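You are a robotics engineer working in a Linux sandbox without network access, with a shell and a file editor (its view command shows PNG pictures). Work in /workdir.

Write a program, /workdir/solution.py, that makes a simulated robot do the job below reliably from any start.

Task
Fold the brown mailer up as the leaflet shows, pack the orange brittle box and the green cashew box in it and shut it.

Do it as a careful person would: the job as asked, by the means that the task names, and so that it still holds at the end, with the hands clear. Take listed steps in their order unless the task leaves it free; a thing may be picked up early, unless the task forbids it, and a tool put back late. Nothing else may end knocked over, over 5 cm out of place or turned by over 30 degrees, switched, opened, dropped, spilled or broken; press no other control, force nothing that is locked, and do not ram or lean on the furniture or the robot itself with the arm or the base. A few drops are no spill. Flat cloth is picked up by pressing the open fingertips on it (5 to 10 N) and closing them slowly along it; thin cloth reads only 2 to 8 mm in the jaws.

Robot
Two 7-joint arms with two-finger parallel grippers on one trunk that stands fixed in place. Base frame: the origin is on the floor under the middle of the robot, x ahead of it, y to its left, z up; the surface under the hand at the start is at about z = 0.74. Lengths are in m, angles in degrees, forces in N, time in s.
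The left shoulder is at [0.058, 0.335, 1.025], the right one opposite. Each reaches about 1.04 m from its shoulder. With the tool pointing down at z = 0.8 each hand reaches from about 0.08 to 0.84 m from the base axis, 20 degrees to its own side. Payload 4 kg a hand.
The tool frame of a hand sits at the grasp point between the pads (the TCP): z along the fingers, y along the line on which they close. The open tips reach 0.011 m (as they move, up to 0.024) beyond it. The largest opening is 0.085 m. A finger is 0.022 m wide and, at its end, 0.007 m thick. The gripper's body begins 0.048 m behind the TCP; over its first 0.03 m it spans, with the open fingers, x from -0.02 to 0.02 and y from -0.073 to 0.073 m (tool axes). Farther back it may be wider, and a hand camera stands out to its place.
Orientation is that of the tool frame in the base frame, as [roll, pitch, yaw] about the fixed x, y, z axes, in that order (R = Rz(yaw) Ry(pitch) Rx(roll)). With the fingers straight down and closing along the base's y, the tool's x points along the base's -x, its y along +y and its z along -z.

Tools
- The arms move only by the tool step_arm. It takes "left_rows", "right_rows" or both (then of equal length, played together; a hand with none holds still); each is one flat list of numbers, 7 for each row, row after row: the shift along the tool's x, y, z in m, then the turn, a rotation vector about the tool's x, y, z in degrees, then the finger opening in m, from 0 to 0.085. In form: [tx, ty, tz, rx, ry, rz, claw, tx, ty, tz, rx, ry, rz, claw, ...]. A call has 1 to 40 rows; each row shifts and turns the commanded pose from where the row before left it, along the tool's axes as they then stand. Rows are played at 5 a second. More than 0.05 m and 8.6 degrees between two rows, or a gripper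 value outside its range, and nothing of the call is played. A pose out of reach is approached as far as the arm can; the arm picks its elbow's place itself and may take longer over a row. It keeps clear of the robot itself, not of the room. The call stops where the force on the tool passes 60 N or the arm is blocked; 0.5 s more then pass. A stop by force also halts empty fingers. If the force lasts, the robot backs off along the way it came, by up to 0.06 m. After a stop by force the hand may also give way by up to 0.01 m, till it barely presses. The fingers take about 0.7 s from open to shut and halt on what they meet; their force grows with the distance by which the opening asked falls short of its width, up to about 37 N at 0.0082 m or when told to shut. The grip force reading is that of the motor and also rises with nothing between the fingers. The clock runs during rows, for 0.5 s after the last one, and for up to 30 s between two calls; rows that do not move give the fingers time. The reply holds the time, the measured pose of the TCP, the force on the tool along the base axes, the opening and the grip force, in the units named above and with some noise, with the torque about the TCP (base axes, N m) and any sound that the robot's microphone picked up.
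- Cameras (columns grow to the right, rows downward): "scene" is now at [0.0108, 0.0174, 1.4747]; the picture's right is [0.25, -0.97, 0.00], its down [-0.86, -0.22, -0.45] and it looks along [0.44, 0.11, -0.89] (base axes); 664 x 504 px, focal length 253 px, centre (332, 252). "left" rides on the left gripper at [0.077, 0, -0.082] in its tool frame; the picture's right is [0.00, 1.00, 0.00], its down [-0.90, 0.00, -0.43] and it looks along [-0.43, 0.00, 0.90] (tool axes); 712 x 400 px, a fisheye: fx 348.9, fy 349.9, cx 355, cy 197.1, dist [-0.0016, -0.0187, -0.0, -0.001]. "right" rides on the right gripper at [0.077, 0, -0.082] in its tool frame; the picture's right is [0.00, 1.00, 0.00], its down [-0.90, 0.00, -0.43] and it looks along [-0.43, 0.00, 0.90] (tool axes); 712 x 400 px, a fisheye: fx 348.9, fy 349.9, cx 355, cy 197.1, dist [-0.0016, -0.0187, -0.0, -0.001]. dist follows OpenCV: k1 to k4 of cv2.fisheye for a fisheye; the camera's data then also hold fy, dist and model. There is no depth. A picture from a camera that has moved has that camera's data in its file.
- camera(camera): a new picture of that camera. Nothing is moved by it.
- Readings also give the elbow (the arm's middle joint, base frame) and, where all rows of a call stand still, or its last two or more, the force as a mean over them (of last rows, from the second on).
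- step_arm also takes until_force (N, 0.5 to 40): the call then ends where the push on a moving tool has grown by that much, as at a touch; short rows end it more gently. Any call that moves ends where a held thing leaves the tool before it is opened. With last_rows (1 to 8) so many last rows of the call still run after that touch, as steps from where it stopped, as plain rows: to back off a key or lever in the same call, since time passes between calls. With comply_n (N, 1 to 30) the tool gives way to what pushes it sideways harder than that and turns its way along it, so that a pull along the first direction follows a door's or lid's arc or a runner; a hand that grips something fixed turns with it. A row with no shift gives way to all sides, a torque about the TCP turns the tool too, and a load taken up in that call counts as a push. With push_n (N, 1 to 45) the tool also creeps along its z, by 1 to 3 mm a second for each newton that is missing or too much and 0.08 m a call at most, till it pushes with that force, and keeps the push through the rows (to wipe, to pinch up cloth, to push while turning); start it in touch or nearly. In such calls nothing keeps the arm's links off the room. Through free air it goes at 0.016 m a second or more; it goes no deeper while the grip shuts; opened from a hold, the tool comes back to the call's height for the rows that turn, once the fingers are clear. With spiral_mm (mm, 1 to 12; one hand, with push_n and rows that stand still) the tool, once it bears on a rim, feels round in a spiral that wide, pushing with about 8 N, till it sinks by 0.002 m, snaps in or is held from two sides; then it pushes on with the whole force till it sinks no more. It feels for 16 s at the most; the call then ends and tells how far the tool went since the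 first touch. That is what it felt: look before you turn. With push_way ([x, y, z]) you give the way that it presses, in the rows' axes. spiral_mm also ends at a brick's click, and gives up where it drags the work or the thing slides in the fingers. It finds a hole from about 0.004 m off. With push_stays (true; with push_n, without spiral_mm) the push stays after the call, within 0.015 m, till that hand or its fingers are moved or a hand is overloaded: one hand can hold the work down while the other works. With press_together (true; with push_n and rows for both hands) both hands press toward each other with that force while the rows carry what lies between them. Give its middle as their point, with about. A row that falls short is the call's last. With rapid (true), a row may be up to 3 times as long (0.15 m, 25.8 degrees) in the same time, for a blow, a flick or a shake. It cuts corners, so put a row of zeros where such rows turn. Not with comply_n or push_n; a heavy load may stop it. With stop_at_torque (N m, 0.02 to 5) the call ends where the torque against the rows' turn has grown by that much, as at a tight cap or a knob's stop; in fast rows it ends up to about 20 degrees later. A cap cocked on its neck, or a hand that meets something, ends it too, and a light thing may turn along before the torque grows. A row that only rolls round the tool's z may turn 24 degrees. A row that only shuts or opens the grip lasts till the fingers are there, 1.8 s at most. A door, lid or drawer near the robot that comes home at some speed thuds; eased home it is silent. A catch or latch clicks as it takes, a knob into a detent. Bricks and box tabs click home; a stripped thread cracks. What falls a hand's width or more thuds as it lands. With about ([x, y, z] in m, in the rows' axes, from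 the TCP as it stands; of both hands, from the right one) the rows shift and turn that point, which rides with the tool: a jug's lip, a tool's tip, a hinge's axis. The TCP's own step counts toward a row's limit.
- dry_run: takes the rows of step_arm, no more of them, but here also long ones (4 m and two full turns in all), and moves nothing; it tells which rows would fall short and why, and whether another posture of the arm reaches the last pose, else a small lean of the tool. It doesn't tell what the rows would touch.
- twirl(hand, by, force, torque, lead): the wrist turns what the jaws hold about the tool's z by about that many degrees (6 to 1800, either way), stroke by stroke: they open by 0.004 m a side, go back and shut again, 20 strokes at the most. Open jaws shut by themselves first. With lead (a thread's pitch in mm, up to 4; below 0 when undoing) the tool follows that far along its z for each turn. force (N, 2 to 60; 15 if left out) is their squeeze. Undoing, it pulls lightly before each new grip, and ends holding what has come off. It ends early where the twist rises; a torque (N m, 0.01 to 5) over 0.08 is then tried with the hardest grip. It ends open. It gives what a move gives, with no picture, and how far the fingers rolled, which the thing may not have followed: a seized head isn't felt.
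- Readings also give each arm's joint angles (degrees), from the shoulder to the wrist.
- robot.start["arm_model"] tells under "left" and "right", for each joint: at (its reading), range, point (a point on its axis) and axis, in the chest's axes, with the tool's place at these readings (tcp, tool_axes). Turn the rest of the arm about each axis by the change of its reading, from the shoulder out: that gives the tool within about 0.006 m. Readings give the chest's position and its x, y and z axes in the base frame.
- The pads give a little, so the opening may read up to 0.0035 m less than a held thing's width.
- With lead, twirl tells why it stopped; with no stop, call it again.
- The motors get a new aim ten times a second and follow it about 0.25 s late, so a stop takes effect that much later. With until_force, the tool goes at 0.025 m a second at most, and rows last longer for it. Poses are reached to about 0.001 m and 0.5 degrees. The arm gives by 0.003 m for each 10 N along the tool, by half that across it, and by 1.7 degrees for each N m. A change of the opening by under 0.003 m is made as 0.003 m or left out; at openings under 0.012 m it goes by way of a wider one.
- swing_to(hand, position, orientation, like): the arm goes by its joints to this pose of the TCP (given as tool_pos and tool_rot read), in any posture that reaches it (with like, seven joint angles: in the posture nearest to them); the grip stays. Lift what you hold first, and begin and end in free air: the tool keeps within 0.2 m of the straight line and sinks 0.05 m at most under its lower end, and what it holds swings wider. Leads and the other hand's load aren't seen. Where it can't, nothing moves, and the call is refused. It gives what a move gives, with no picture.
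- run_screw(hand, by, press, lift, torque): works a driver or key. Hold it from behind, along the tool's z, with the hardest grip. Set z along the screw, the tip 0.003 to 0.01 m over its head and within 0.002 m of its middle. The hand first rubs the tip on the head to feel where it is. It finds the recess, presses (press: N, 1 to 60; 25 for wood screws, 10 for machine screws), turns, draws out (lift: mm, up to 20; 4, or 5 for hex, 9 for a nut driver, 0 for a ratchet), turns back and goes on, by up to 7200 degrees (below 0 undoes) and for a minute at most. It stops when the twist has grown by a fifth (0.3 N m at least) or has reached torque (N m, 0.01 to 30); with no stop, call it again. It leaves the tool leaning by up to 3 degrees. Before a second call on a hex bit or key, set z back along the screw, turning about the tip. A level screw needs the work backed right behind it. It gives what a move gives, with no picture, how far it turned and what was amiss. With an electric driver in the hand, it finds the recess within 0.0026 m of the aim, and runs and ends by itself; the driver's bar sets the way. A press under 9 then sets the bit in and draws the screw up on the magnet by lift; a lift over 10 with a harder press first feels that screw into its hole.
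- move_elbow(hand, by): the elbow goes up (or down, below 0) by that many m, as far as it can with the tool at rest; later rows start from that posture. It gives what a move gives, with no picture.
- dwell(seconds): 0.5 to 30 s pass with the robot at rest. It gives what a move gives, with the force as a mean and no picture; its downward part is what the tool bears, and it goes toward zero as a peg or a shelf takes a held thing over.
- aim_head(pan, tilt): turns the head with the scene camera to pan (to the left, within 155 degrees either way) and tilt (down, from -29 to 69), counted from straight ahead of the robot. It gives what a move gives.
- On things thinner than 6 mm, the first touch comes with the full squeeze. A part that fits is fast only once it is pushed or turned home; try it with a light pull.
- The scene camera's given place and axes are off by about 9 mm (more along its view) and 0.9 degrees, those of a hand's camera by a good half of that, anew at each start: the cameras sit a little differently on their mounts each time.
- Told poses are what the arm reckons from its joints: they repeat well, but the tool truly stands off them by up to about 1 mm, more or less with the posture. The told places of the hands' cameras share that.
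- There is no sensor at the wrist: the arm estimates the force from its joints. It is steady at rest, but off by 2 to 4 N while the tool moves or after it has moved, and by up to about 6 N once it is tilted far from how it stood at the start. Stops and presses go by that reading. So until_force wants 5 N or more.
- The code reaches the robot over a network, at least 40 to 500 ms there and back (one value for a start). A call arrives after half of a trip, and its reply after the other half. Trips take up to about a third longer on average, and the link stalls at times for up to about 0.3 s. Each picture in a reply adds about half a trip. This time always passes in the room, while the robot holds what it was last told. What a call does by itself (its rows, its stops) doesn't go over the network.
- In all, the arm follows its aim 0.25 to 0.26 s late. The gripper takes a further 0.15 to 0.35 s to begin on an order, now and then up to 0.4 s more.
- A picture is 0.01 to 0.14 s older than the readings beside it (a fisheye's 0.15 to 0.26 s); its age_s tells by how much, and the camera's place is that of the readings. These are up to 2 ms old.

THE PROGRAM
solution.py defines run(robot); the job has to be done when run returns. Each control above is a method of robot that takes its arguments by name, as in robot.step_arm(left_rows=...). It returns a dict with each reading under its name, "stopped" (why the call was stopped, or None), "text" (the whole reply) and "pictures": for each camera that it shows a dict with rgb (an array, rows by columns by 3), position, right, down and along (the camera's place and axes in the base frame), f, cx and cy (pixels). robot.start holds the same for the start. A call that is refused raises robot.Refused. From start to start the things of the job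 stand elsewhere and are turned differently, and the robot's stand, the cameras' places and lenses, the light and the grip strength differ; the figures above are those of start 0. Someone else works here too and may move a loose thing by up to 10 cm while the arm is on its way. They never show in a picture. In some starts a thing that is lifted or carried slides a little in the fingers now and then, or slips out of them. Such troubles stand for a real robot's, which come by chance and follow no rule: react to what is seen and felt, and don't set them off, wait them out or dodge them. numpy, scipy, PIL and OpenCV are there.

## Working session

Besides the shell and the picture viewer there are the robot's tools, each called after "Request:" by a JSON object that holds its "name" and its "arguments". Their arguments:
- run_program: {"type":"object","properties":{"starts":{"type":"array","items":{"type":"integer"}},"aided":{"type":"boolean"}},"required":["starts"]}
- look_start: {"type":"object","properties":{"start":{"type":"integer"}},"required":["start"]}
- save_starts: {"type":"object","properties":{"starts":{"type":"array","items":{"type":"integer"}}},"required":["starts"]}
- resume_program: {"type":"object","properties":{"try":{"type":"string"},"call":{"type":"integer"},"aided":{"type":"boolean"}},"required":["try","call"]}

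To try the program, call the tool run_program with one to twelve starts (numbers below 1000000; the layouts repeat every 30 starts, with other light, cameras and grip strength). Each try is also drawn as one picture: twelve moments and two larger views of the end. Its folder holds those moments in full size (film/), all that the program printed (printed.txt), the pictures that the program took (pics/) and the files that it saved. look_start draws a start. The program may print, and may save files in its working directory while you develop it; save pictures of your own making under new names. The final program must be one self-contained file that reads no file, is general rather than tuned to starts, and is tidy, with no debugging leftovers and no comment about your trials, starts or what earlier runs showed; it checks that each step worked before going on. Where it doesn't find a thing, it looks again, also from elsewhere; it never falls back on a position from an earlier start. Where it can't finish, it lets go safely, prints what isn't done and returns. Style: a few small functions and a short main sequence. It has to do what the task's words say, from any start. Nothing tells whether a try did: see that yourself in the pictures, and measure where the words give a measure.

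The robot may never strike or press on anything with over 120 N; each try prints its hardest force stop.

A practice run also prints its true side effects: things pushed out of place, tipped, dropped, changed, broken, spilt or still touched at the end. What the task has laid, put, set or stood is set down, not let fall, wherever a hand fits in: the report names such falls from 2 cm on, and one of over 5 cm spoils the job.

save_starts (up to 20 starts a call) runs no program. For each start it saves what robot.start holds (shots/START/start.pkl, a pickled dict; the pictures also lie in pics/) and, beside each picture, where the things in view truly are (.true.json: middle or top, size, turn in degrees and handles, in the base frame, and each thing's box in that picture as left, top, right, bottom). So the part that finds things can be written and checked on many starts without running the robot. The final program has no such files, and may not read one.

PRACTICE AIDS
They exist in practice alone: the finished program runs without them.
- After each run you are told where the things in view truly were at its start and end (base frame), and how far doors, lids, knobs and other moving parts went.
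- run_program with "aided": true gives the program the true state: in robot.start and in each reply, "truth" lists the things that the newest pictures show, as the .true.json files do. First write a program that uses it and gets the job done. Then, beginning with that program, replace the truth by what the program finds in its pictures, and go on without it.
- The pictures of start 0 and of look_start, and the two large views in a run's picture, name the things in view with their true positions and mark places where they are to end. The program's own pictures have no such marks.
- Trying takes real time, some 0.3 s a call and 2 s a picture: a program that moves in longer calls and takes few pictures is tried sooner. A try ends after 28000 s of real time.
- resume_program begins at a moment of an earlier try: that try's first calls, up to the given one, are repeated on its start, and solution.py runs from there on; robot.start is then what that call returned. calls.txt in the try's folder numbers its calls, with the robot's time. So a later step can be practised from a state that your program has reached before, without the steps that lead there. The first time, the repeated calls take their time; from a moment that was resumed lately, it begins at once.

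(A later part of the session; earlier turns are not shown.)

```bash
cd /workdir && cat src/d_steps.py
```

```text
# ---------------------------------------------------------------- finding and squaring up the mailer

def find_mailer(rig, views, guesses):
    """The best fit among the guessed fold angles: near the last known place or, failing that, anywhere."""
    def best(frame):
        fits = [fit(views, 'brown', mailer_shape, frame, angles, not rig.calibrated) for angles in guesses]
        return max(fits, key=lambda f: f[0])
    found = best(rig.box) if rig.calibrated else (0,)
    if found[0] < 0.75:
        frame = search(views[0], 'brown', mailer_shape, rig.box, guesses[0], range(0, 360, 5))
        found = max(found, best(frame), key=lambda f: f[0])
    return found


def look(rig, *changes):
    """Find the mailer's place and fold angles; `changes` are angles that it may have taken on since the last look."""
    guesses = [{**rig.angles, **change} for change in changes] + [rig.angles]
    for tip in ((185, -50, 140), (185, -110, 200), (240, -80, 250)):
        park(rig, *rig.hands, tip=tip)
        share, box, angles = find_mailer(rig, rig.views('scene', 'left', 'right'), guesses)
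        if share > 0.5:
            rig.box, rig.angles = box, angles
            return raise_elbow(rig)
    raise Trouble('the mailer was not found')


def drag(rig, turn, hub):
    """Slide the flat blank under two fingertips, so that it turns and its middle goes to `hub`."""
    box, middle = rig.box, np.array([0, 65, 0])
    pairs = [sorted(pair, key=lambda p: (rot('z', box.yaw + turn / 2) @ [*p, 0])[1], reverse=True)
             for pair in ([(148, 0), (-148, 0)], [(0, 185), (0, -85)])]
    pair = max(pairs, key=lambda p: (rot('z', box.yaw + turn / 2) @ [*np.subtract(*p), 0])[1])

    def fingers(t, z):
        frame = Frame(*box.point(middle)[:2] + t * (hub - box.point(middle))[:2], box.yaw + t * turn)
        return {hand: (frame.point([*p, z] - middle) - R[:, 2] * reach(0), R, 0.0)
                for hand, p, R in zip(rig.hands, pair, (tool(180, 90, 8), DOWN))}
    rig.play({hand: hand.route(pose, 120) for hand, pose in fingers(0, 20).items()}, step=0.045)
    way = [fingers(0, -2)] + [fingers(t, -2) for t in np.linspace(0, 1.15, 8)] + [fingers(1.15, 20)]
    rig.play({hand: [poses[hand] for poses in way] for hand in rig.hands}, step=0.015)


def square_up(rig, place):
    """Drag the blank to a place, with its lid away from the robot."""
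    for _ in range(14):
        look(rig)
        turn = (place.yaw - rig.box.yaw + 180) % 360 - 180
        if abs(turn) < 2.5 and np.linalg.norm(rig.box.o - place.o) < 0.01:
            return
        hub = place.point([0, 65 if abs(turn) < 35 else 35, 0])
        far = np.linalg.norm(rig.box.point([0, 65, 0]) - hub) > 0.04
        drag(rig, np.clip(turn, -45, 45) * (abs(turn) < 35 or not far), hub)
    raise Trouble('the blank would not slide into place')


def calibrate(rig):
    """Correct the cameras' mounts from pictures of the flat blank that are taken from opposite sides."""
    views = rig.views('scene', 'left', 'right')
    park(rig, *rig.hands, tip=(135, 120, 150), cam=90, lean=0)
    views += rig.views('left', 'right')
    park(rig, *rig.hands)
    share, rig.box, _ = fit(views, 'brown', mailer_shape, rig.box, {}, calibrate=True)
    if share < 0.7:
        raise Trouble('the pictures of the blank do not agree')
    rig.calibrated = True


# ---------------------------------------------------------------- folding; A is the hand that acts, H the one that holds

def hold(H, u, v, depth, to, lean, height=120):
    """Press the shut fingertips on the card, aiming `depth` mm into it."""
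    H.go(H.at([u, v, 25], 270, to, lean), height)
    H.move(H.at([u, v, CARD - depth], 270, to, lean))


def crease(A, pose_at, angles, back):
    """Push a panel through the angles, keep it there till the crease sets, and leave it by the angles in `back`."""
    A.move(*map(pose_at, angles))
    A.rig.do('dwell', seconds=10)
    A.move(*map(pose_at, back))


def lift_wall(A, H, wall):
    """Peel up an ear of the back or the front wall, lift the wall by it, and flatten the ear again."""
    e, ear = (1 if wall == 'back' else -1), f'right {wall} ear'
    cam, top = 180 - 90 * e, 56 + 6 * e

    def pad(u, z, lean=8):
        return A.at([u, 92 * e, z], cam, 0, lean, 50, e)

    def grip(a, w=0, out=0):
        tip = rot('x', e * a) @ [119 + out, 30 * e, 19 + out] + [0, 61.5 * e, CARD / 2]
        return A.at(tip, cam, 0, 45, w, spin=e * a)

    def press(a):
        return A.touch(*spot(ear, 150, 78 * e, {ear: a, wall: 23}, face=1), cam, 0, 20)
    hold(H, 20, 32 * e, 17, -5 - 10 * e, 42)
    A.go(pad(169, 15), 150)
    A.move(pad(169, -1.5), pad(152, -1.5), step=0.004)
    A.move(*[pad(92 + 60 * cs(a)[0], 60 * cs(a)[1] - 0.5) for a in (5, 10, 20, 30, 40, 50, 58)])
    A.move(pad(150, 50), pad(175, 42, 20), pad(175, 10, 45), pad(128, 10, 45))
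    A.move(grip(0, 24), grip(0, 12), *[grip(0)] * 3)
    A.expect_grip(1.5, 6, f'the {wall} ear')
    A.move(*map(grip, np.linspace(0, top, 8)))
    A.move(*map(grip, np.linspace(top, top / 2, 4)), *[grip(top / 2, 30)] * 2, grip(top / 2, 30, 35))
    A.move(A.at([150, 75 * e, 75], cam, 0, 20), press(40), press(15), press(-7))
    A.move(press(50))


def fold_back_wall(A, H):
    """Reach under the lifted lid and push the back wall over, first by the lid and then by the wall itself."""
    def at(a, u=130):
        place = spot('back', np.interp(a, [82, 92], [u, 10]), np.interp(a, [82, 92], [200, 112]), {'back': a})
        return A.touch(*place, 90, np.interp(a, [50, 82, 92], [0, 20, 70]), np.interp(a, [82, 92, 120], [50, 30, 15]),
                       gap=np.interp(a, [20, 80], [14, 0]))
    hold(H, 55, -92, 17, -45, 45, height=80)
    A.go(at(20, 185), 130)
    crease(A, at, np.r_[20:82:5, 82:92:1.7, 92:140:2.6], (120, 100, 92))
    A.move(A.at([10, 135, 60], 90, 70, 25), A.at([220, 130, 80], 90, 40, 25))


def fold_front_wall(A, H):
    """Push the lifted front wall over by its upper edge."""
    def at(a):
        r, below = np.interp(a, [80, 110], [63, 48]), np.interp(a, [20, 80, 110], [12, 17, 0])
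        return A.at([30, -74 - r * cs(a)[0], 1.4 + r * cs(a)[1] - below], 270, 0, np.interp(a, [20, 90], [0, 25]))
    hold(H, 15, 11, 13, 0, 28)
    A.go(A.at([30, -142, 8]), 120)
    crease(A, at, np.r_[17:90:9, 90:142:3], (100, 60))


def fold_ear(A, wall):
    e, ear = (1 if wall == 'back' else -1), f'right {wall} ear'

    def at(a, out=47):
        to = np.interp(a, [0, 45, 145], [-25, -10, -15] if e > 0 else [-30, 0, 25])
        lean = np.interp(a, [90, 145], [43, 35]) if e > 0 else 28
        return A.touch(*spot(ear, 100 + out, 77 * e, {ear: a, wall: 77}), 270, to, lean)
    A.go(at(-15, 60 + 10 * e), 110)
    crease(A, at, np.linspace(-15, 150, 20), (130, 110, 90, 70))
    A.move(at(60, 60))


def fold_ears(A, H):
    """Push in the two ears on A's side."""
    hold(H, 20, 0, 10, 0, 15)
    fold_ear(A, 'back')
    fold_ear(A, 'front')


def under_side(A, outer, roll, w=0):
    """A fingertip on the outside of the inner side wall, which is rolled over the outer one by `roll` degrees."""
    top = min(roll - 10, 90)
    place, normal = spot('right inner', 218, 0, {'right outer': outer, 'right top': top, 'right inner': roll - top})
    lean = np.interp(outer, [30, 85], [30, 0])
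    out = np.array([cs(lean)[0], 0, -cs(lean)[1]])
    return A.at(place + 4.5 * (normal * abs(normal @ out) + out), 270, 0, lean, w, 1)


def lift_side(A, H):
    """Peel up the free edge of the side flap, get under it and raise the flap."""
    def pad(u, z):
        return A.at([u, 0, z], 270, 0, 8, 50, -1)
    arc = [(np.interp(a, [25, 45], [66, 63]), *cs(a)) for a in (5, 10, 20, 25, 30, 35, 40, 45, 50, 55)]
    hold(H, 18, 0, 13, 0, 3)
    A.go(pad(245, 15), 150)
    A.move(pad(245, -1.5), pad(230, -1.5), step=0.004)
    A.move(*[pad(164 + r * c, r * s - 0.5) for r, c, s in arc])
    A.move(pad(225, 55), pad(270, 55), A.at([255, 0, 40], 270, 0, 30), A.at([255, 0, 8], 270, 0, 30))
    A.move(*[under_side(A, a, 25) for a in (*range(0, 91, 10), 70, 50, 30, 15)], A.at([250, 0, 50], 270, 0, 30))


def pinch_ears(H):
    """Press on the two ears on H's side and draw them together, which stands the front and back walls upright."""
    def at(z, w):
        return H.at([100, 0, z], 180, w=w)
    H.go(at(80, 85), 110)
    H.move(at(68, 85), at(59, 85), step=0.004)
    H.move(*[at(np.interp(w, [53, 85], [49, 58]), w) for w in (*range(81, 52, -4), 53, 53)])


def pinch_side(H):
    """Take the finished side wall on H's side between the fingers."""
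    H.go(H.at([100, 0, 85], w=35), 100)
    H.move(H.at([100, 0, 45], w=35), *[H.at([100, 0, 45], w=6)] * 3, H.at([100, 0, 41], w=6))
    H.expect_grip(7, 16, 'the side wall')


def roll_side(A):
    """Roll the inner side wall over the ears, squeeze it to the outer one and press down till its tabs click home."""
    def at(u, z, w, side=0):
        return A.at([u, 30, z], 270, 270, 33, w, side)
    A.go(A.at([255, 0, 8], 270, 0, 30), 130)
    A.move(*[under_side(A, a, 30) for a in range(0, 91, 10)], *[under_side(A, 90, 30, w) for w in (15, 30, 45, 60, 75, 75)])
    A.move(*[under_side(A, 90, roll, 75) for roll in np.linspace(30, 135, 15)])
    A.move(at(66, 33, 75, 1), at(70, 27, 65, 1), *[at(74, 27, w, 1) for w in (55, 45, 37, 32, 32)])
    A.move(*[at(105, 22, w, -1) for w in (26, 22, 18, 14, 8.3, 8.3, 8.3)])
    A.rig.clicks = 0
    A.move(at(97, -5, 8.3), step=0.003)
    for squeeze in (6, 6, 3, 0):
        A.move(*[at(97, -7, 14)] * 5)
        if A.rig.clicks:
            break
        A.move(*[at(97, -6, squeeze)] * 5)
    A.move(at(99, 10, 14), at(100, 20, 25), *[at(100, 24, 40)] * 2, at(100, 90, 40))


def fold_side(A, H, first):
    """Fold the double wall on A's side; H steadies the other side by its ears or, once that is done, by its wall."""
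    if first:
        pinch_ears(H)
        roll_side(A)
        H.move(H.at([100, -4, 64], 180, w=53), H.at([100, -15, 90], 180, w=53))
    else:
        pinch_side(H)
        roll_side(A)
        H.move(*[H.at([100, 0, 46], w=35)] * 3, H.at([100, 0, 85], w=35))


def shift_tray(H):
    """Slide the tray by its side wall to where the left hand reaches all of it."""
    pinch_side(H)
    H.move(H.at([100, 0, 45], w=6), H.at([100, 0, 45], w=6, frame=TRAY), step=0.015)
    H.rig.box = TRAY
    H.move(*[H.at([100, 0, 46], w=35)] * 3, H.at([100, 0, 85], w=35))


def fold_flap(A, H):
    """Fold the tuck flap forward while H holds the standing lid by a wing."""
    def wing(z, w, v=61.5):
        return H.at([130, v, z], 0, 0, 15, w)

    def at(a):
        return A.touch(*spot('flap', -76, 289, {'flap': a, 'back': 90}), 270, 0, 28)
    H.go(wing(185, 40), 200)
    H.move(wing(135, 40), *[wing(135, 0)] * 4)
    H.expect_grip(1.5, 6, 'the wing')
    A.go(at(-20), 275)
    crease(A, at, np.r_[-20:90:9, 90:143:4], (120, 100, 80, 55))
    A.move(A.at([100, 0, 215], 270, 0, 28), A.at([185, -50, 215], 270, 0, 10))
    H.move(*[wing(136, 40)] * 3, wing(190, 40), wing(190, 40, -50))


def fold_wing(A, H):
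    """Fold the wing on A's side forward while H holds the front wall."""
    def wall(z, w, v=-61.5):
        return H.at([-5, v, z], 0, 0, 10, w)

    def at(a, out=45):
        return A.touch(*spot('right wing', 91.8 + out, 185, {'right wing': a, 'back': 90}), 180,
                       np.interp(a, [0, 60, 140], [-8, -5, -25]), np.interp(a, [90, 150], [50, 56]))
    H.go(wall(75, 30, -85), 150)
    H.move(wall(72, 30), wall(35, 30), *[wall(35, 0)] * 4, wall(29, 0))
    H.expect_grip(1.5, 6, 'the front wall')
    A.go(at(20, 95), 130)
    A.move(at(-20, 85), at(-20))
    crease(A, at, np.r_[-20:145:9, 145:164:3], (120, 100, 80, 55))
    A.move(at(55, 70))
    H.move(wall(35, 0), *[wall(36, 30)] * 3, wall(72, 30), wall(150, 30, -85))


def fork(A, lid, back, w, tilt=50):
    """The open hand astride the lid's front corner, its rear fingertip on the lid `back` mm from the corner."""
    place, _ = spot('lid', -40, 244 - back, {'lid': lid, 'back': 90})
    return A.at(place, 0, 270, lid - tilt, w, -1)


def shut_lid(A, H):
    """Swing the lid down with one finger while the other bends the flap in behind the front wall."""
    def tuck(lid, flap):
        back, (c, s), (c2, s2) = np.interp(flap, [75, 116], [40, 55]), cs(50), cs(50 + flap)
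        return fork(A, lid, back, back * (s - c * s2 / c2) + 3.5)
    H.go(H.at([140, 0, 80], 0, 0, 30), 110)
    H.move(H.at([108, 0, 75], 0, 0, 30), H.at([108, 0, 51], 0, 0, 30))
    A.go(A.at([-40, 72, 147], 0, w=85, side=-1), 250)
    A.move(*[fork(A, lid, 40, 85, tilt=lid) for lid in range(0, 51, 4)])
    A.move(*[tuck(50, flap) for flap in (75, 85, 95, 105, 110, 116, 116, 116)])
    A.move(*[tuck(lid, 116) for lid in (54, 58, 62, 66, 69)])
    A.move(*[fork(A, 69, 55, w) for w in range(58, 86, 3)])
    A.move(*[fork(A, lid, 55, 85, tilt=lid - 19) for lid in range(72, 94, 3)])
    A.rig.do('dwell', seconds=10)
    A.move(A.at([-40, -20, 110], 0, w=85, side=-1))
    park(A.rig, A)
```

```bash
cd /workdir && cat src/e_pack.py src/f_main.py src/z_dbg.py; cat lg
```

```text
# ---------------------------------------------------------------- packing

def find_carton(views, colour, near=None, floor=0.0):
    """The small box's frame in these views, or None."""
    shape = carton_shape(colour, floor)
    frame = search(views[0], colour, shape, near or Frame(0.45, 0.2, 0), {}, range(0, 180, 15))
    share, frame, _ = fit(views, colour, shape, frame, {})
    return frame if share > 0.5 else None


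def locate_carton(rig, colour):
    """Look for a small box on the table: with the head, then from above with the hands."""
    L = rig.left
    for place in (None, (380, -30), (520, -30)):
        if place:
            L.go(L.at([*place, 270], frame=PARK), 290)
        for name in rig.mounts:
            frame = find_carton(rig.views(name), colour)
            if frame:
                return frame
    raise Trouble(f'the {colour} box was not found')


def pick(rig, colour):
    """Take a small box by its long sides with the left hand, after a close look at it."""
    L, width = rig.left, CARTONS[colour][1]

    def over(frame, z, w):
        return Frame(*frame.o[:2], (frame.yaw - 190) % 180 + 190).pose([0, 0, z], tool(0), w / 1000)
    frame = locate_carton(rig, colour)
    for _ in range(4):
        L.go(over(frame, 60, width + 24), 110)
        aimed, frame = frame, find_carton(rig.views('left'), colour, frame) or locate_carton(rig, colour)
        if np.linalg.norm(frame.o - aimed.o) < 0.012:
            break
    L.go(over(frame, 30, width + 24), 0)
    if L.move(over(frame, 6, width + 24), until_force=9):
        raise Trouble(f'the fingers came down on the {colour} box')
    L.move(*[over(frame, 3, width - 6)] * 4)
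    L.expect_grip(width - 4.5, width + 3, f'the {colour} box')


def put(rig, colour, u):
    """Carry the held box low to the tray and set it down inside, `u` mm to the left of the middle."""
    L, width = rig.left, CARTONS[colour][1]

    def at(z, w=width - 6, u=u, v=2):
        return L.at([u, v, z], w=w)
    L.go(at(35, u=190, v=-20), 55)
    L.move(at(80, u=190, v=-20), at(80, v=-10), at(80))
    L.expect_grip(width - 4.5, width + 3, f'the {colour} box any more')
    L.move(at(15))
    L.move(at(8), at(5.5))
    L.move(*[at(6.5, width + 7)] * 4, at(35, width + 7))


def pack(rig, colour):
    """Set the orange box in left of the middle and push it on to the left; set the green one in beside it."""
    L = rig.left
    pick(rig, colour)
    put(rig, colour, 22 if colour == 'orange' else -26)
    if colour == 'orange':
        L.move(L.at([0, 2, 35], w=20), *[L.at([-18, 2, 35])] * 3, *[L.at([u, 2, 8]) for u in (-18, -6, 6, 15)], L.at([10, 2, 35]))
    L.move(L.at([0, 0, 85], w=40), L.at([0, -50, 140], w=40))


# ---------------------------------------------------------------- the job

def fold(rig, result, action, *arguments):
    """Do an action until the pictures show the fold angles in `result`."""
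    for _ in range(3):
        try:
            action(*arguments)
        except Trouble as trouble:
            print(f'{trouble}; trying again')
            let_go(rig)
        look(rig, result)
        if all(rig.angles.get(panel, 0) > 0.7 * angle for panel, angle in result.items()):
            return
    raise Trouble(f'the {" and the ".join(result)} would not fold')


def plan(rig):
    L, R = rig.hands
    yield 'ready', get_ready, rig
    yield 'square', square_up, rig, WORK
    yield 'calibrate', calibrate, rig
    yield 'lift back', fold, rig, {'back': 16, 'right back ear': 12}, lift_wall, R, L, 'back'
    yield 'back', fold, rig, {'back': 78}, fold_back_wall, R, L
    yield 'lift front', fold, rig, {'front': 16}, lift_wall, R, L, 'front'
    yield 'front', fold, rig, {'front': 78}, fold_front_wall, R, L
    for A, H in ((R, L), (L, R)):
        yield A.name + ' ears', fold, rig, {A.name + ' back ear': 88, A.name + ' front ear': 88}, fold_ears, A, H
    yield 'slide', square_up, rig, SIDE
    for A, H in ((R, L), (L, R)):
        if A is L:
            yield 'shift', fold, rig, {}, shift_tray, R
        yield A.name + ' lift', fold, rig, {A.name + ' outer': 30, A.name + ' inner': 22}, lift_side, A, H
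        yield A.name + ' side', fold, rig, {A.name + ' outer': 90, A.name + ' top': 92, A.name + ' inner': 88, 'back': 90, 'front': 90}, fold_side, A, H, A is R
    yield 'orange', fold, rig, {}, pack, rig, 'orange'
    yield 'green', fold, rig, {}, pack, rig, 'green'
    yield 'flap', fold, rig, {'flap': 85}, fold_flap, R, L
    for A, H in ((R, L), (L, R)):
        yield A.name + ' wing', fold, rig, {A.name + ' wing': 90}, fold_wing, A, H
    yield 'lid', fold, rig, {'lid': 89}, shut_lid, R, L


def run(robot):
    rig = Rig(robot)
    for name, step, *arguments in plan(rig):
        step(*arguments)


# ================================================================ DEBUG
import inspect, os, pickle, time
LOG = open('log.txt', 'w') if os.getcwd() != '/workdir' else None
np.set_printoptions(suppress=True, precision=1)
SHORT = {'front wall':'F','back wall':'B','lid':'LID','left front ear':'lfe','right front ear':'rfe','left back ear':'lbe','right back ear':'rbe','left outer wall':'lo','left wall top':'lt','left inner wall':'li','right outer wall':'ro','right wall top':'rt','right inner wall':'ri','left lid wing':'lw','right lid wing':'rw','tuck flap':'T'}
MINE = {'front':'F','back':'B','lid':'LID','flap':'T', **{f'{s} {n}': s[0] + k for s in ('left','right') for n, k in (('front ear','fe'),('back ear','be'),('outer','o'),('top','t'),('inner','i'),('wing','w'))}}
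SEEN, NOW, THINGS, CALLS, RIG = {}, {}, {}, [0], [None]
def note(*a): print(*a, file=LOG, flush=True)
def ints(x): return ','.join(f'{v:.0f}' for v in x)
FLAT = {'front wall':(0,-93.3),'back wall':(0,93),'lid':(0,184.3),'left outer wall':(-134.8,0),'right outer wall':(134.8,0),'left inner wall':(-204.3,0),'right inner wall':(204.3,0)}
def true_frame():
    if 'brown mailer' not in THINGS: return None
    m = THINGS['brown mailer']; c = np.array(m['centre'][:2]); y0 = m['yaw']; a = []
    for n, t in THINGS.items():
        if n[13:] in FLAT:
            d = np.array(t['centre'][:2]) - c; e = rot('z', y0)[:2, :2] @ FLAT[n[13:]]
            x = (e[0]*d[1]-e[1]*d[0]) / (np.linalg.norm(e)*np.linalg.norm(d))
            if abs(x) < 0.03 and np.linalg.norm(d) > 0.05: a.append((np.degrees(x), d @ d))
    a = np.array(a + [(0, 0.02)])
    return Frame(*c, y0 + np.clip(np.average(a[:, 0], weights=a[:, 1]), -0.5, 0.5))
def rel(f, box): return ints(1000 * (f.o - box.o)[:2] @ box.R[:2, :2]) + f' y{(f.yaw - box.yaw + 180) % 360 - 180:.1f}'
def absorb(r):
    for t in r.get('truth') or []:
        THINGS[t['name']] = t
        if 'now' in t: NOW[SHORT.get(t['name'][13:], t['name'])] = t['now']
def say(rig, control):
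    r, box = rig.last, rig.box
    st = [f for f in inspect.stack(0)[2:12] if f.function not in ('do', 'play', 'move', 'go', '<lambda>', 'logged')]
    s = f"{CALLS[0]} {st[0].function}" + ('' if control == 'step_arm' else '.' + control)
    for h in rig.hands:
        p, R, w = h.measured()
        s += f" {h.name[0].upper()}" + ints(1000 * (p + R[:, 2] * reach(w) - box.o) @ box.R) + (f" w{h.read('width')*1000:.0f}" if w > 0.001 else '') + " f" + ints(h.read('force') @ box.R)
        if apart(h.aim, h.measured())[0] > 0.027: s += f" !!off q{ints(h.read('joint angles'))}"
    if r['stopped']: s += ' STOP ' + str(r['stopped'])[:200]
    for k in r:
        if not k.startswith(('left_','right_','chest','head','stop','t','pictures','hardest','arm_model')) and 'allow a turn' not in k and control != 'move_elbow' or 'the ' in k and 'allow a turn' not in k and control != 'move_elbow': s += f' <{k}: {r[k]}>'
    if r['left_elbow'][1] > 0.38: s += f" ELB{r['left_elbow'][1]:.2f}"
    absorb(r); f = true_frame()
    if f:
        s += ' | M' + rel(f, box) + (f" tilt{THINGS['brown mailer']['tilt']}" if THINGS['brown mailer']['tilt'] > 1 else '')
        for k in sorted(NOW):
            if abs(NOW[k] - SEEN.get(k, 0)) >= 2.5: s += f' {k}={NOW[k]:.0f}'; SEEN[k] = NOW[k]
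        for c in CARTONS:
            for n, t in THINGS.items():
                if n.startswith(c) and np.linalg.norm(np.subtract(t['centre'], SEEN.get(c, t['centre']))) > 0.002: s += f" {c}@{ints(1000 * (t['centre'] - box.o) @ box.R)} y{t['yaw'] - box.yaw:.0f}"
                if n.startswith(c): SEEN[c] = t['centre']
    note(s)
_do, _views, _fit, _look, _plan = Rig.do, Rig.views, fit, look, plan
def logged(self, control, **a):
    _do(self, control, **a); CALLS[0] += 1; say(self, control)
Rig.do = logged
def views(self, *cameras):
    out = []
    for name in cameras:
        r = self.robot.camera(camera=name); CALLS[0] += 1; absorb(r)
        out.append(View(name, r['pictures'][name], self.mounts)); out[-1].call = CALLS[0]
    return out
Rig.views = views
RECORD = []
def fit(views, colour, shape, frame, angles, calibrate=False):
    t0 = time.process_time(); out = _fit(views, colour, shape, frame, angles, calibrate)
    t = [t for n, t in THINGS.items() if n.startswith(colour)]
    f = true_frame() if colour == 'brown' else Frame(*t[0]['centre'][:2], t[0]['yaw']) if t else None
    note(f"    fit {colour} {[v.call for v in views]} share {out[0]:.2f}", 'err ' + rel(out[1], f) if f else f'at {out[1].o[:2] * 1000} {out[1].yaw:.1f}',
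         ' '.join(f"{MINE[k]}={a:.0f}" + (f"/{NOW[MINE[k]]:.0f}" if MINE[k] in NOW else '') for k, a in out[2].items()), f'{time.process_time() - t0:.1f}s')
    if calibrate and len(views) > 3: note('    mounts', {k: np.round(v, 2).tolist() for k, v in views[0].mounts.items()})
    RECORD.append(dict(calls=[v.call for v in views], names=[v.name for v in views], colour=colour, frame=(*frame.o[:2], frame.yaw), angles=dict(angles), mounts={k: v.copy() for k, v in views[0].mounts.items()},
                       true=f and (*f.o[:2], f.yaw), now={k: NOW[m] for k, m in MINE.items() if m in NOW}))
    pickle.dump(RECORD, open('fits.pkl', 'wb'))
    return out
def plan(rig):
    RIG[0] = rig; go = FIRST is None
    absorb(rig.last)
    if not go:
        CALLS[0] = STATE['call']; rig.calibrated = FIRST not in ('square', 'calibrate'); rig.box = Frame(*STATE['box']); rig.angles = STATE['angles']; rig.mounts.update({k: np.array(v) for k, v in STATE['mounts'].items()})
        for h in rig.hands: h.aim = np.array(STATE[h.name][0]), np.array(STATE[h.name][1]), STATE[h.name][2]
    states = {}
    for item in _plan(rig):
        go = go or item[0] == FIRST
        if item[0] == LAST: return
        if go:
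            states[item[0]] = dict(call=CALLS[0], box=[*map(float, rig.box.o[:2]), float(rig.box.yaw)], angles={k: float(v) for k, v in rig.angles.items()}, mounts={k: v.tolist() for k, v in rig.mounts.items()},
                                   **{h.name: (h.aim[0].tolist(), h.aim[1].tolist(), float(h.aim[2])) for h in rig.hands})
            pickle.dump(states, open('states.pkl', 'wb'))
            note(f"== {item[0]} (resume at call {CALLS[0]}, t={rig.last.get('time')})")
            yield item
#!/bin/bash
cut -c1-${2:-260} $(ls -d /workdir/runs/* | tail -${1:-1} | head -1)/log.txt
```

```bash
cd /workdir && ls runs/054_start2 runs/054_start2/pics | head -120; tail -40 runs/054_start2/log.txt | cut -c1-260; tail -30 runs/051_start2/log.txt | cut -c1-240
```

```text
runs/054_start2:
calls.txt
film
film.png
fits.pkl
log.txt
pics
printed.txt
solution.py
states.pkl

runs/054_start2/pics:
142_right.json
142_right.png
152_scene.json
152_scene.png
153_left.json
153_left.png
154_right.json
154_right.png
164_scene.json
164_scene.png
165_left.json
165_left.png
166_right.json
166_right.png
183_scene.json
183_scene.png
184_left.json
184_left.png
185_right.json
185_right.png
191_scene.json
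191_scene.png
192_left.json
192_left.png
193_right.json
193_right.png
203_scene.json
203_scene.png
204_left.json
204_left.png
205_right.json
205_right.png
216_scene.json
216_scene.png
217_left.json
217_left.png
218_right.json
218_right.png
234_scene.json
234_scene.png
235_left.json
235_left.png
236_right.json
236_right.png
237_scene.json
237_scene.png
239_left.json
239_left.png
252_scene.json
252_scene.png
253_left.json
253_left.png
254_right.json
254_right.png
256_scene.json
256_scene.png
258_left.json
258_left.png
270_scene.json
270_scene.png
271_left.json
271_left.png
272_right.json
272_right.png
284_scene.json
284_scene.png
285_left.json
285_left.png
286_right.json
286_right.png
298_scene.json
298_scene.png
299_left.json
299_left.png
300_right.json
300_right.png
312_scene.json
312_scene.png
313_left.json
313_left.png
314_right.json
314_right.png
328_scene.json
328_scene.png
329_left.json
329_left.png
330_right.json
330_right.png
250 fold_wing L5,-85,74 w30 f1,2,2 R188,-33,140 f-1,2,-1 | M1,-1 y0.5
251 fold_wing L5,-61,34 w3 f-3,-1,11 R188,-33,140 f-1,2,-1 | M2,-0 y-0.2
252 fold_wing L6,-61,34 w3 f-2,1,8 R186,38,124 f-1,1,-2 | M2,-0 y-0.2
253 fold_wing L6,-61,34 w3 f-1,0,10 R131,86,125 f-1,0,-2 | M2,-0 y-0.2
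254 crease L6,-61,34 w3 f-0,0,10 R52,40,125 f0,-1,-2 | M2,-0 y-0.1 rw=156
255 crease.dwell L6,-61,33 w3 f-0,0,10 R51,40,124 f-0,-1,-2 | M2,-0 y-0.1
256 crease L6,-61,33 w3 f-0,-0,10 R128,29,126 f-2,0,-2 | M2,-0 y0.2 rw=92
257 fold_wing L6,-61,33 w3 f-1,1,7 R142,9,125 f-1,1,-2 | M2,-0 y0.2
258 fold_wing L5,-85,149 w30 f0,1,1 R142,9,125 f-1,0,-2 | M1,-1 y0.2
259 park L-183,-29,139 f1,2,1 R188,-33,140 f-2,1,-1 | M1,-1 y0.2
    fit brown [260, 261, 262] share 0.89 err -2,1 y-0.4 B=87/89 rbe=86/90 F=89/90 rfe=86/90 lbe=86/90 lfe=85/90 ro=87/90 ri=88/89 rt=91/91 lo=88/90 li=88/89 lt=92/90 T=82/83 rw=91/92 0.3s
    fit brown [260, 261, 262] share 0.84 err -1,1 y-0.4 B=87/89 rbe=86/90 F=89/90 rfe=86/90 lbe=86/90 lfe=86/90 ro=87/90 ri=88/89 rt=91/91 lo=87/90 li=88/89 lt=92/90 T=82/83 0.3s
== left wing (resume at call 262, t=581.5)
263 fold_wing L-182,-29,139 f0,2,1 R-4,-86,76 w30 f-0,0,-0 | M2,-1 y0.4
264 fold_wing L-182,-29,139 f1,2,1 R-4,-63,36 w3 f0,-2,14 | M2,-1 y0.4
265 fold_wing L-185,39,124 f-0,3,3 R-4,-63,35 w3 f0,-1,11 ELB0.41 | M2,0 y0.4
266 fold_wing L-131,86,124 f-0,3,2 R-4,-63,35 w3 f1,-2,15 | M2,0 y0.4
267 crease L-51,41,124 f-2,1,2 R-4,-62,35 w3 f1,-3,14 | M2,0 y0.5 lw=154
268 crease.dwell L-51,41,124 f-2,1,2 R-4,-62,34 w3 f1,-2,12 | M2,0 y0.1
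269 crease L-127,31,124 f-0,2,3 R-4,-62,34 w3 f1,-1,10 | M2,0 y0.1 lw=91
270 fold_wing L-142,11,123 f1,2,3 R-4,-62,34 w3 f0,-1,8 ELB0.39 | M2,0 y0.1
271 fold_wing L-142,11,123 f0,1,3 R-4,-87,151 w30 f-1,1,-1 ELB0.39 | M2,0 y0.2 F=90
272 park L-182,-30,138 f1,3,2 R190,-32,141 f-0,1,-0 | M2,0 y0.2
    fit brown [273, 274, 275] share 0.90 err -1,0 y-0.4 B=88/89 rbe=86/90 F=89/90 rfe=86/90 lbe=86/90 lfe=86/90 ro=87/90 ri=88/89 rt=91/91 lo=88/90 li=88/89 lt=92/90 T=82/83 rw=91/92 lw=89/91 0.4s
    fit brown [273, 274, 275] share 0.85 err -1,0 y-0.4 B=88/89 rbe=86/90 F=89/90 rfe=85/90 lbe=86/90 lfe=86/90 ro=87/90 ri=88/89 rt=91/91 lo=88/90 li=88/89 lt=92/90 T=82/83 rw=91/92 0.4s
== lid (resume at call 275, t=630.3)
276 shut_lid L-140,-0,79 f2,1,3 R189,-31,141 f0,1,-1 | M1,-0 y0.4
277 shut_lid L-106,1,62 f-3,-1,21 R189,-32,141 f-0,1,-1 | M3,-0 y-0.1 orange@-46,2,12 y-89 green@28,4,13 y269
278 shut_lid L-106,1,62 f-3,-1,21 R-39,28,147 w85 f-1,1,-0 | M3,-0 y-0.1
279 shut_lid L-106,1,62 f-3,-1,20 R-39,-40,120 w85 f-2,2,1 | M3,-0 y-0.1 LID=45
280 shut_lid L-106,1,62 f-3,-0,20 R-39,-17,108 w54 f-2,-2,2 | M3,-0 y-0.1 LID=48 T=112
281 shut_lid L-106,1,61 f-4,-0,20 R-38,-25,82 w54 f1,2,-1 | M3,-0 y-0.1 LID=65 T=115
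282 shut_lid L-107,1,61 f-4,-0,20 R-39,-38,77 w85 f-1,3,1 | M3,-0 y-0.1 T=104
283 shut_lid L-107,1,61 f-4,-0,20 R-39,-45,51 w85 f-1,-1,1 | M3,-0 y-0.1 LID=89 T=91
284 shut_lid.dwell L-107,2,61 f-3,-0,20 R-39,-44,50 w85 f-0,1,-0 | M3,-0 y-0.1
285 shut_lid L-107,2,61 f-4,-1,20 R-39,-64,111 w85 f-1,-0,0 | M3,-0 y-0.1 LID=86
286 park L-107,2,61 f-4,-0,20 R189,-31,141 f0,1,-2 | M3,1 y-0.1
287 park L-182,-30,139 f-1,2,1 R189,-31,141 f1,1,-1 | M3,1 y-0.1
    fit brown [288, 289, 290] share 0.97 err -0,0 y-0.3 B=90/91 rbe=86/90 F=89/89 rfe=85/90 lbe=86/90 lfe=86/90 ro=87/90 ri=88/89 rt=90/90 lo=87/90 li=88/89 lt=92/90 T=85/93 rw=91/92 lw=89/91 LID=92/86 0.4s
    fit brown [288, 289, 290] share 0.61 err -1,0 y-0.4 B=90/91 rbe=86/90 F=89/89 rfe=85/90 lbe=86/90 lfe=86/90 ro=87/90 ri=88/89 rt=90/90 lo=87/90 li=88/89 lt=92/90 T=82/93 rw=92/92 lw=88/91 0.4s
[behind] L-129,89,126 f0,3,2 R-5,-61,34 w3 f-2,-1,10 q13,54,-5,75,-52,66,101 e0.39,0.26,1.28 | M-1,1,1 y1
[W45] L-132,39,125 f-1,5,2 R-5,-61,34 w3 f-2,-2,10 q10,43,-12,102,-67,44,125 e0.34,0.29,1.33 | M-1,1,3 y1 tilt2 LID=9 lw=25
[W90] L-101,17,125 f-3,3,3 R-5,-61,34 w3 f-1,-1,13 q12,40,-20,114,-99,26,157 e0.32,0.28,1.35 | M-1,1,3 y1 tilt1 LID=6 lw=91
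[W145] L-59,29,126 f-2,1,2 R-5,-61,34 w3 f-1,-1,12 q53,41,23,122,-135,48,175 e0.23,0.11,1.34 | M-1,1,1 y1 LID=-1 lw=142
[W160] L-51,39,126 f-0,1,3 R-5,-61,34 w3 f-0,-0,11 q60,44,34,120,-133,54,167 e0.21,0.07,1.32 | M-1,1,1 y1 LID=-3 lw=151
[held] L-51,39,126 f-1,1,4 R-5,-61,33 w3 f-2,-0,10 q60,44,34,120,-133,54,168 e0.21,0.07,1.32 | M-1,1,1 y1
[off] L-140,11,126 f1,3,2 R-5,-61,33 w3 f-2,-0,10 q41,42,33,112,-90,68,140 e0.28,0.15,1.33 | M-1,2,1 y1 LID=-1 lw=89
[parked] L-170,-50,140 f-1,2,2 R170,-49,140 f-1,1,-1 q67,32,38,99,-34,54,165 e0.15,0.13,1.38 | M0,1,1 y1
  all: lw=89 rw=91 lt=93 rt=92 lo=90 ro=90 li=86 ri=88 T=84 LID=-1 F=90 B=89
[rim] L-106,1,64 f-2,-2,22 R170,-52,140 f-1,1,-1 | M0,0,1 y-1
[fork] L-106,1,64 f-2,-2,22 R-40,29,147 w85 f-1,0,-1 | M0,1,1 y-1
[L10] L-106,1,63 f-2,-2,22 R-40,7,143 w85 f-1,3,-1 | M0,1,1 y-1 LID=7
[L25] L-106,1,63 f-2,-2,22 R-40,-12,138 w85 f-2,4,-0 | M0,1,1 y-1 LID=21
[L40] L-106,1,63 f-2,-1,21 R-40,-31,127 w85 f-1,4,1 | M0,1,1 y-1 LID=36
[L50] L-106,1,63 f-2,-1,21 R-40,-41,117 w85 f-1,2,2 | M0,1,1 y-1 LID=47
[T85] L-106,1,63 f-2,-1,21 R-40,-29,116 w66 f-1,1,2 | M0,1,1 y-1
[T105] L-106,1,63 f-2,-1,21 R-40,-20,110 w58 f-1,0,2 | M0,1,1 y-1 T=102
[T116] L-106,1,63 f-2,-1,21 R-40,-14,108 w55 f-2,-2,3 | M0,1,1 y-1 T=114
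[L58] L-106,1,63 f-2,-1,22 R-40,-19,96 w55 f-0,2,1 | M0,1,1 y-1 LID=54
[L66] L-106,1,63 f-2,-1,21 R-39,-22,85 w55 f-1,2,1 | M0,1,1 y-1 LID=62
[L69] L-106,1,63 f-1,-1,21 R-39,-23,81 w55 f-1,2,-1 | M0,1,1 y-1 LID=66
[opened] L-105,1,61 f-2,-0,16 R-40,-38,76 w86 f-0,1,-1 | M6,-14,1 y-6 F=88 LID=62 T=103
[L77] L-105,2,61 f-1,0,16 R-40,-39,68 w85 f-1,1,2 | M6,-14,1 y-6 LID=69
[L85] L-105,2,60 f-1,0,16 R-40,-42,60 w85 f-2,-0,3 | M6,-14,1 y-6 LID=79 T=99
[L93] L-105,2,60 f-2,0,15 R-40,-43,51 w86 f-4,-1,1 | M6,-14,1 y-6 LID=89 T=91
[held] L-106,2,59 f-1,1,14 R-40,-43,50 w85 f-4,-0,1 | M6,-13,1 y-6
[up] L-106,2,59 f-1,2,15 R-40,-62,110 w85 f-0,2,0 | M6,-13,1 y-6
[parked] L-106,2,59 f-2,2,14 R171,-50,140 f-1,1,-0 | M6,-13,1 y-6
[parked] L-169,-49,140 f1,2,0 R171,-50,140 f-1,1,-1 | M6,-13,1 y-6
  all: rt=91 lt=92 rw=91 ro=90 ri=88 lw=89 lo=90 li=87 LID=89 T=90 F=89 B=91
```

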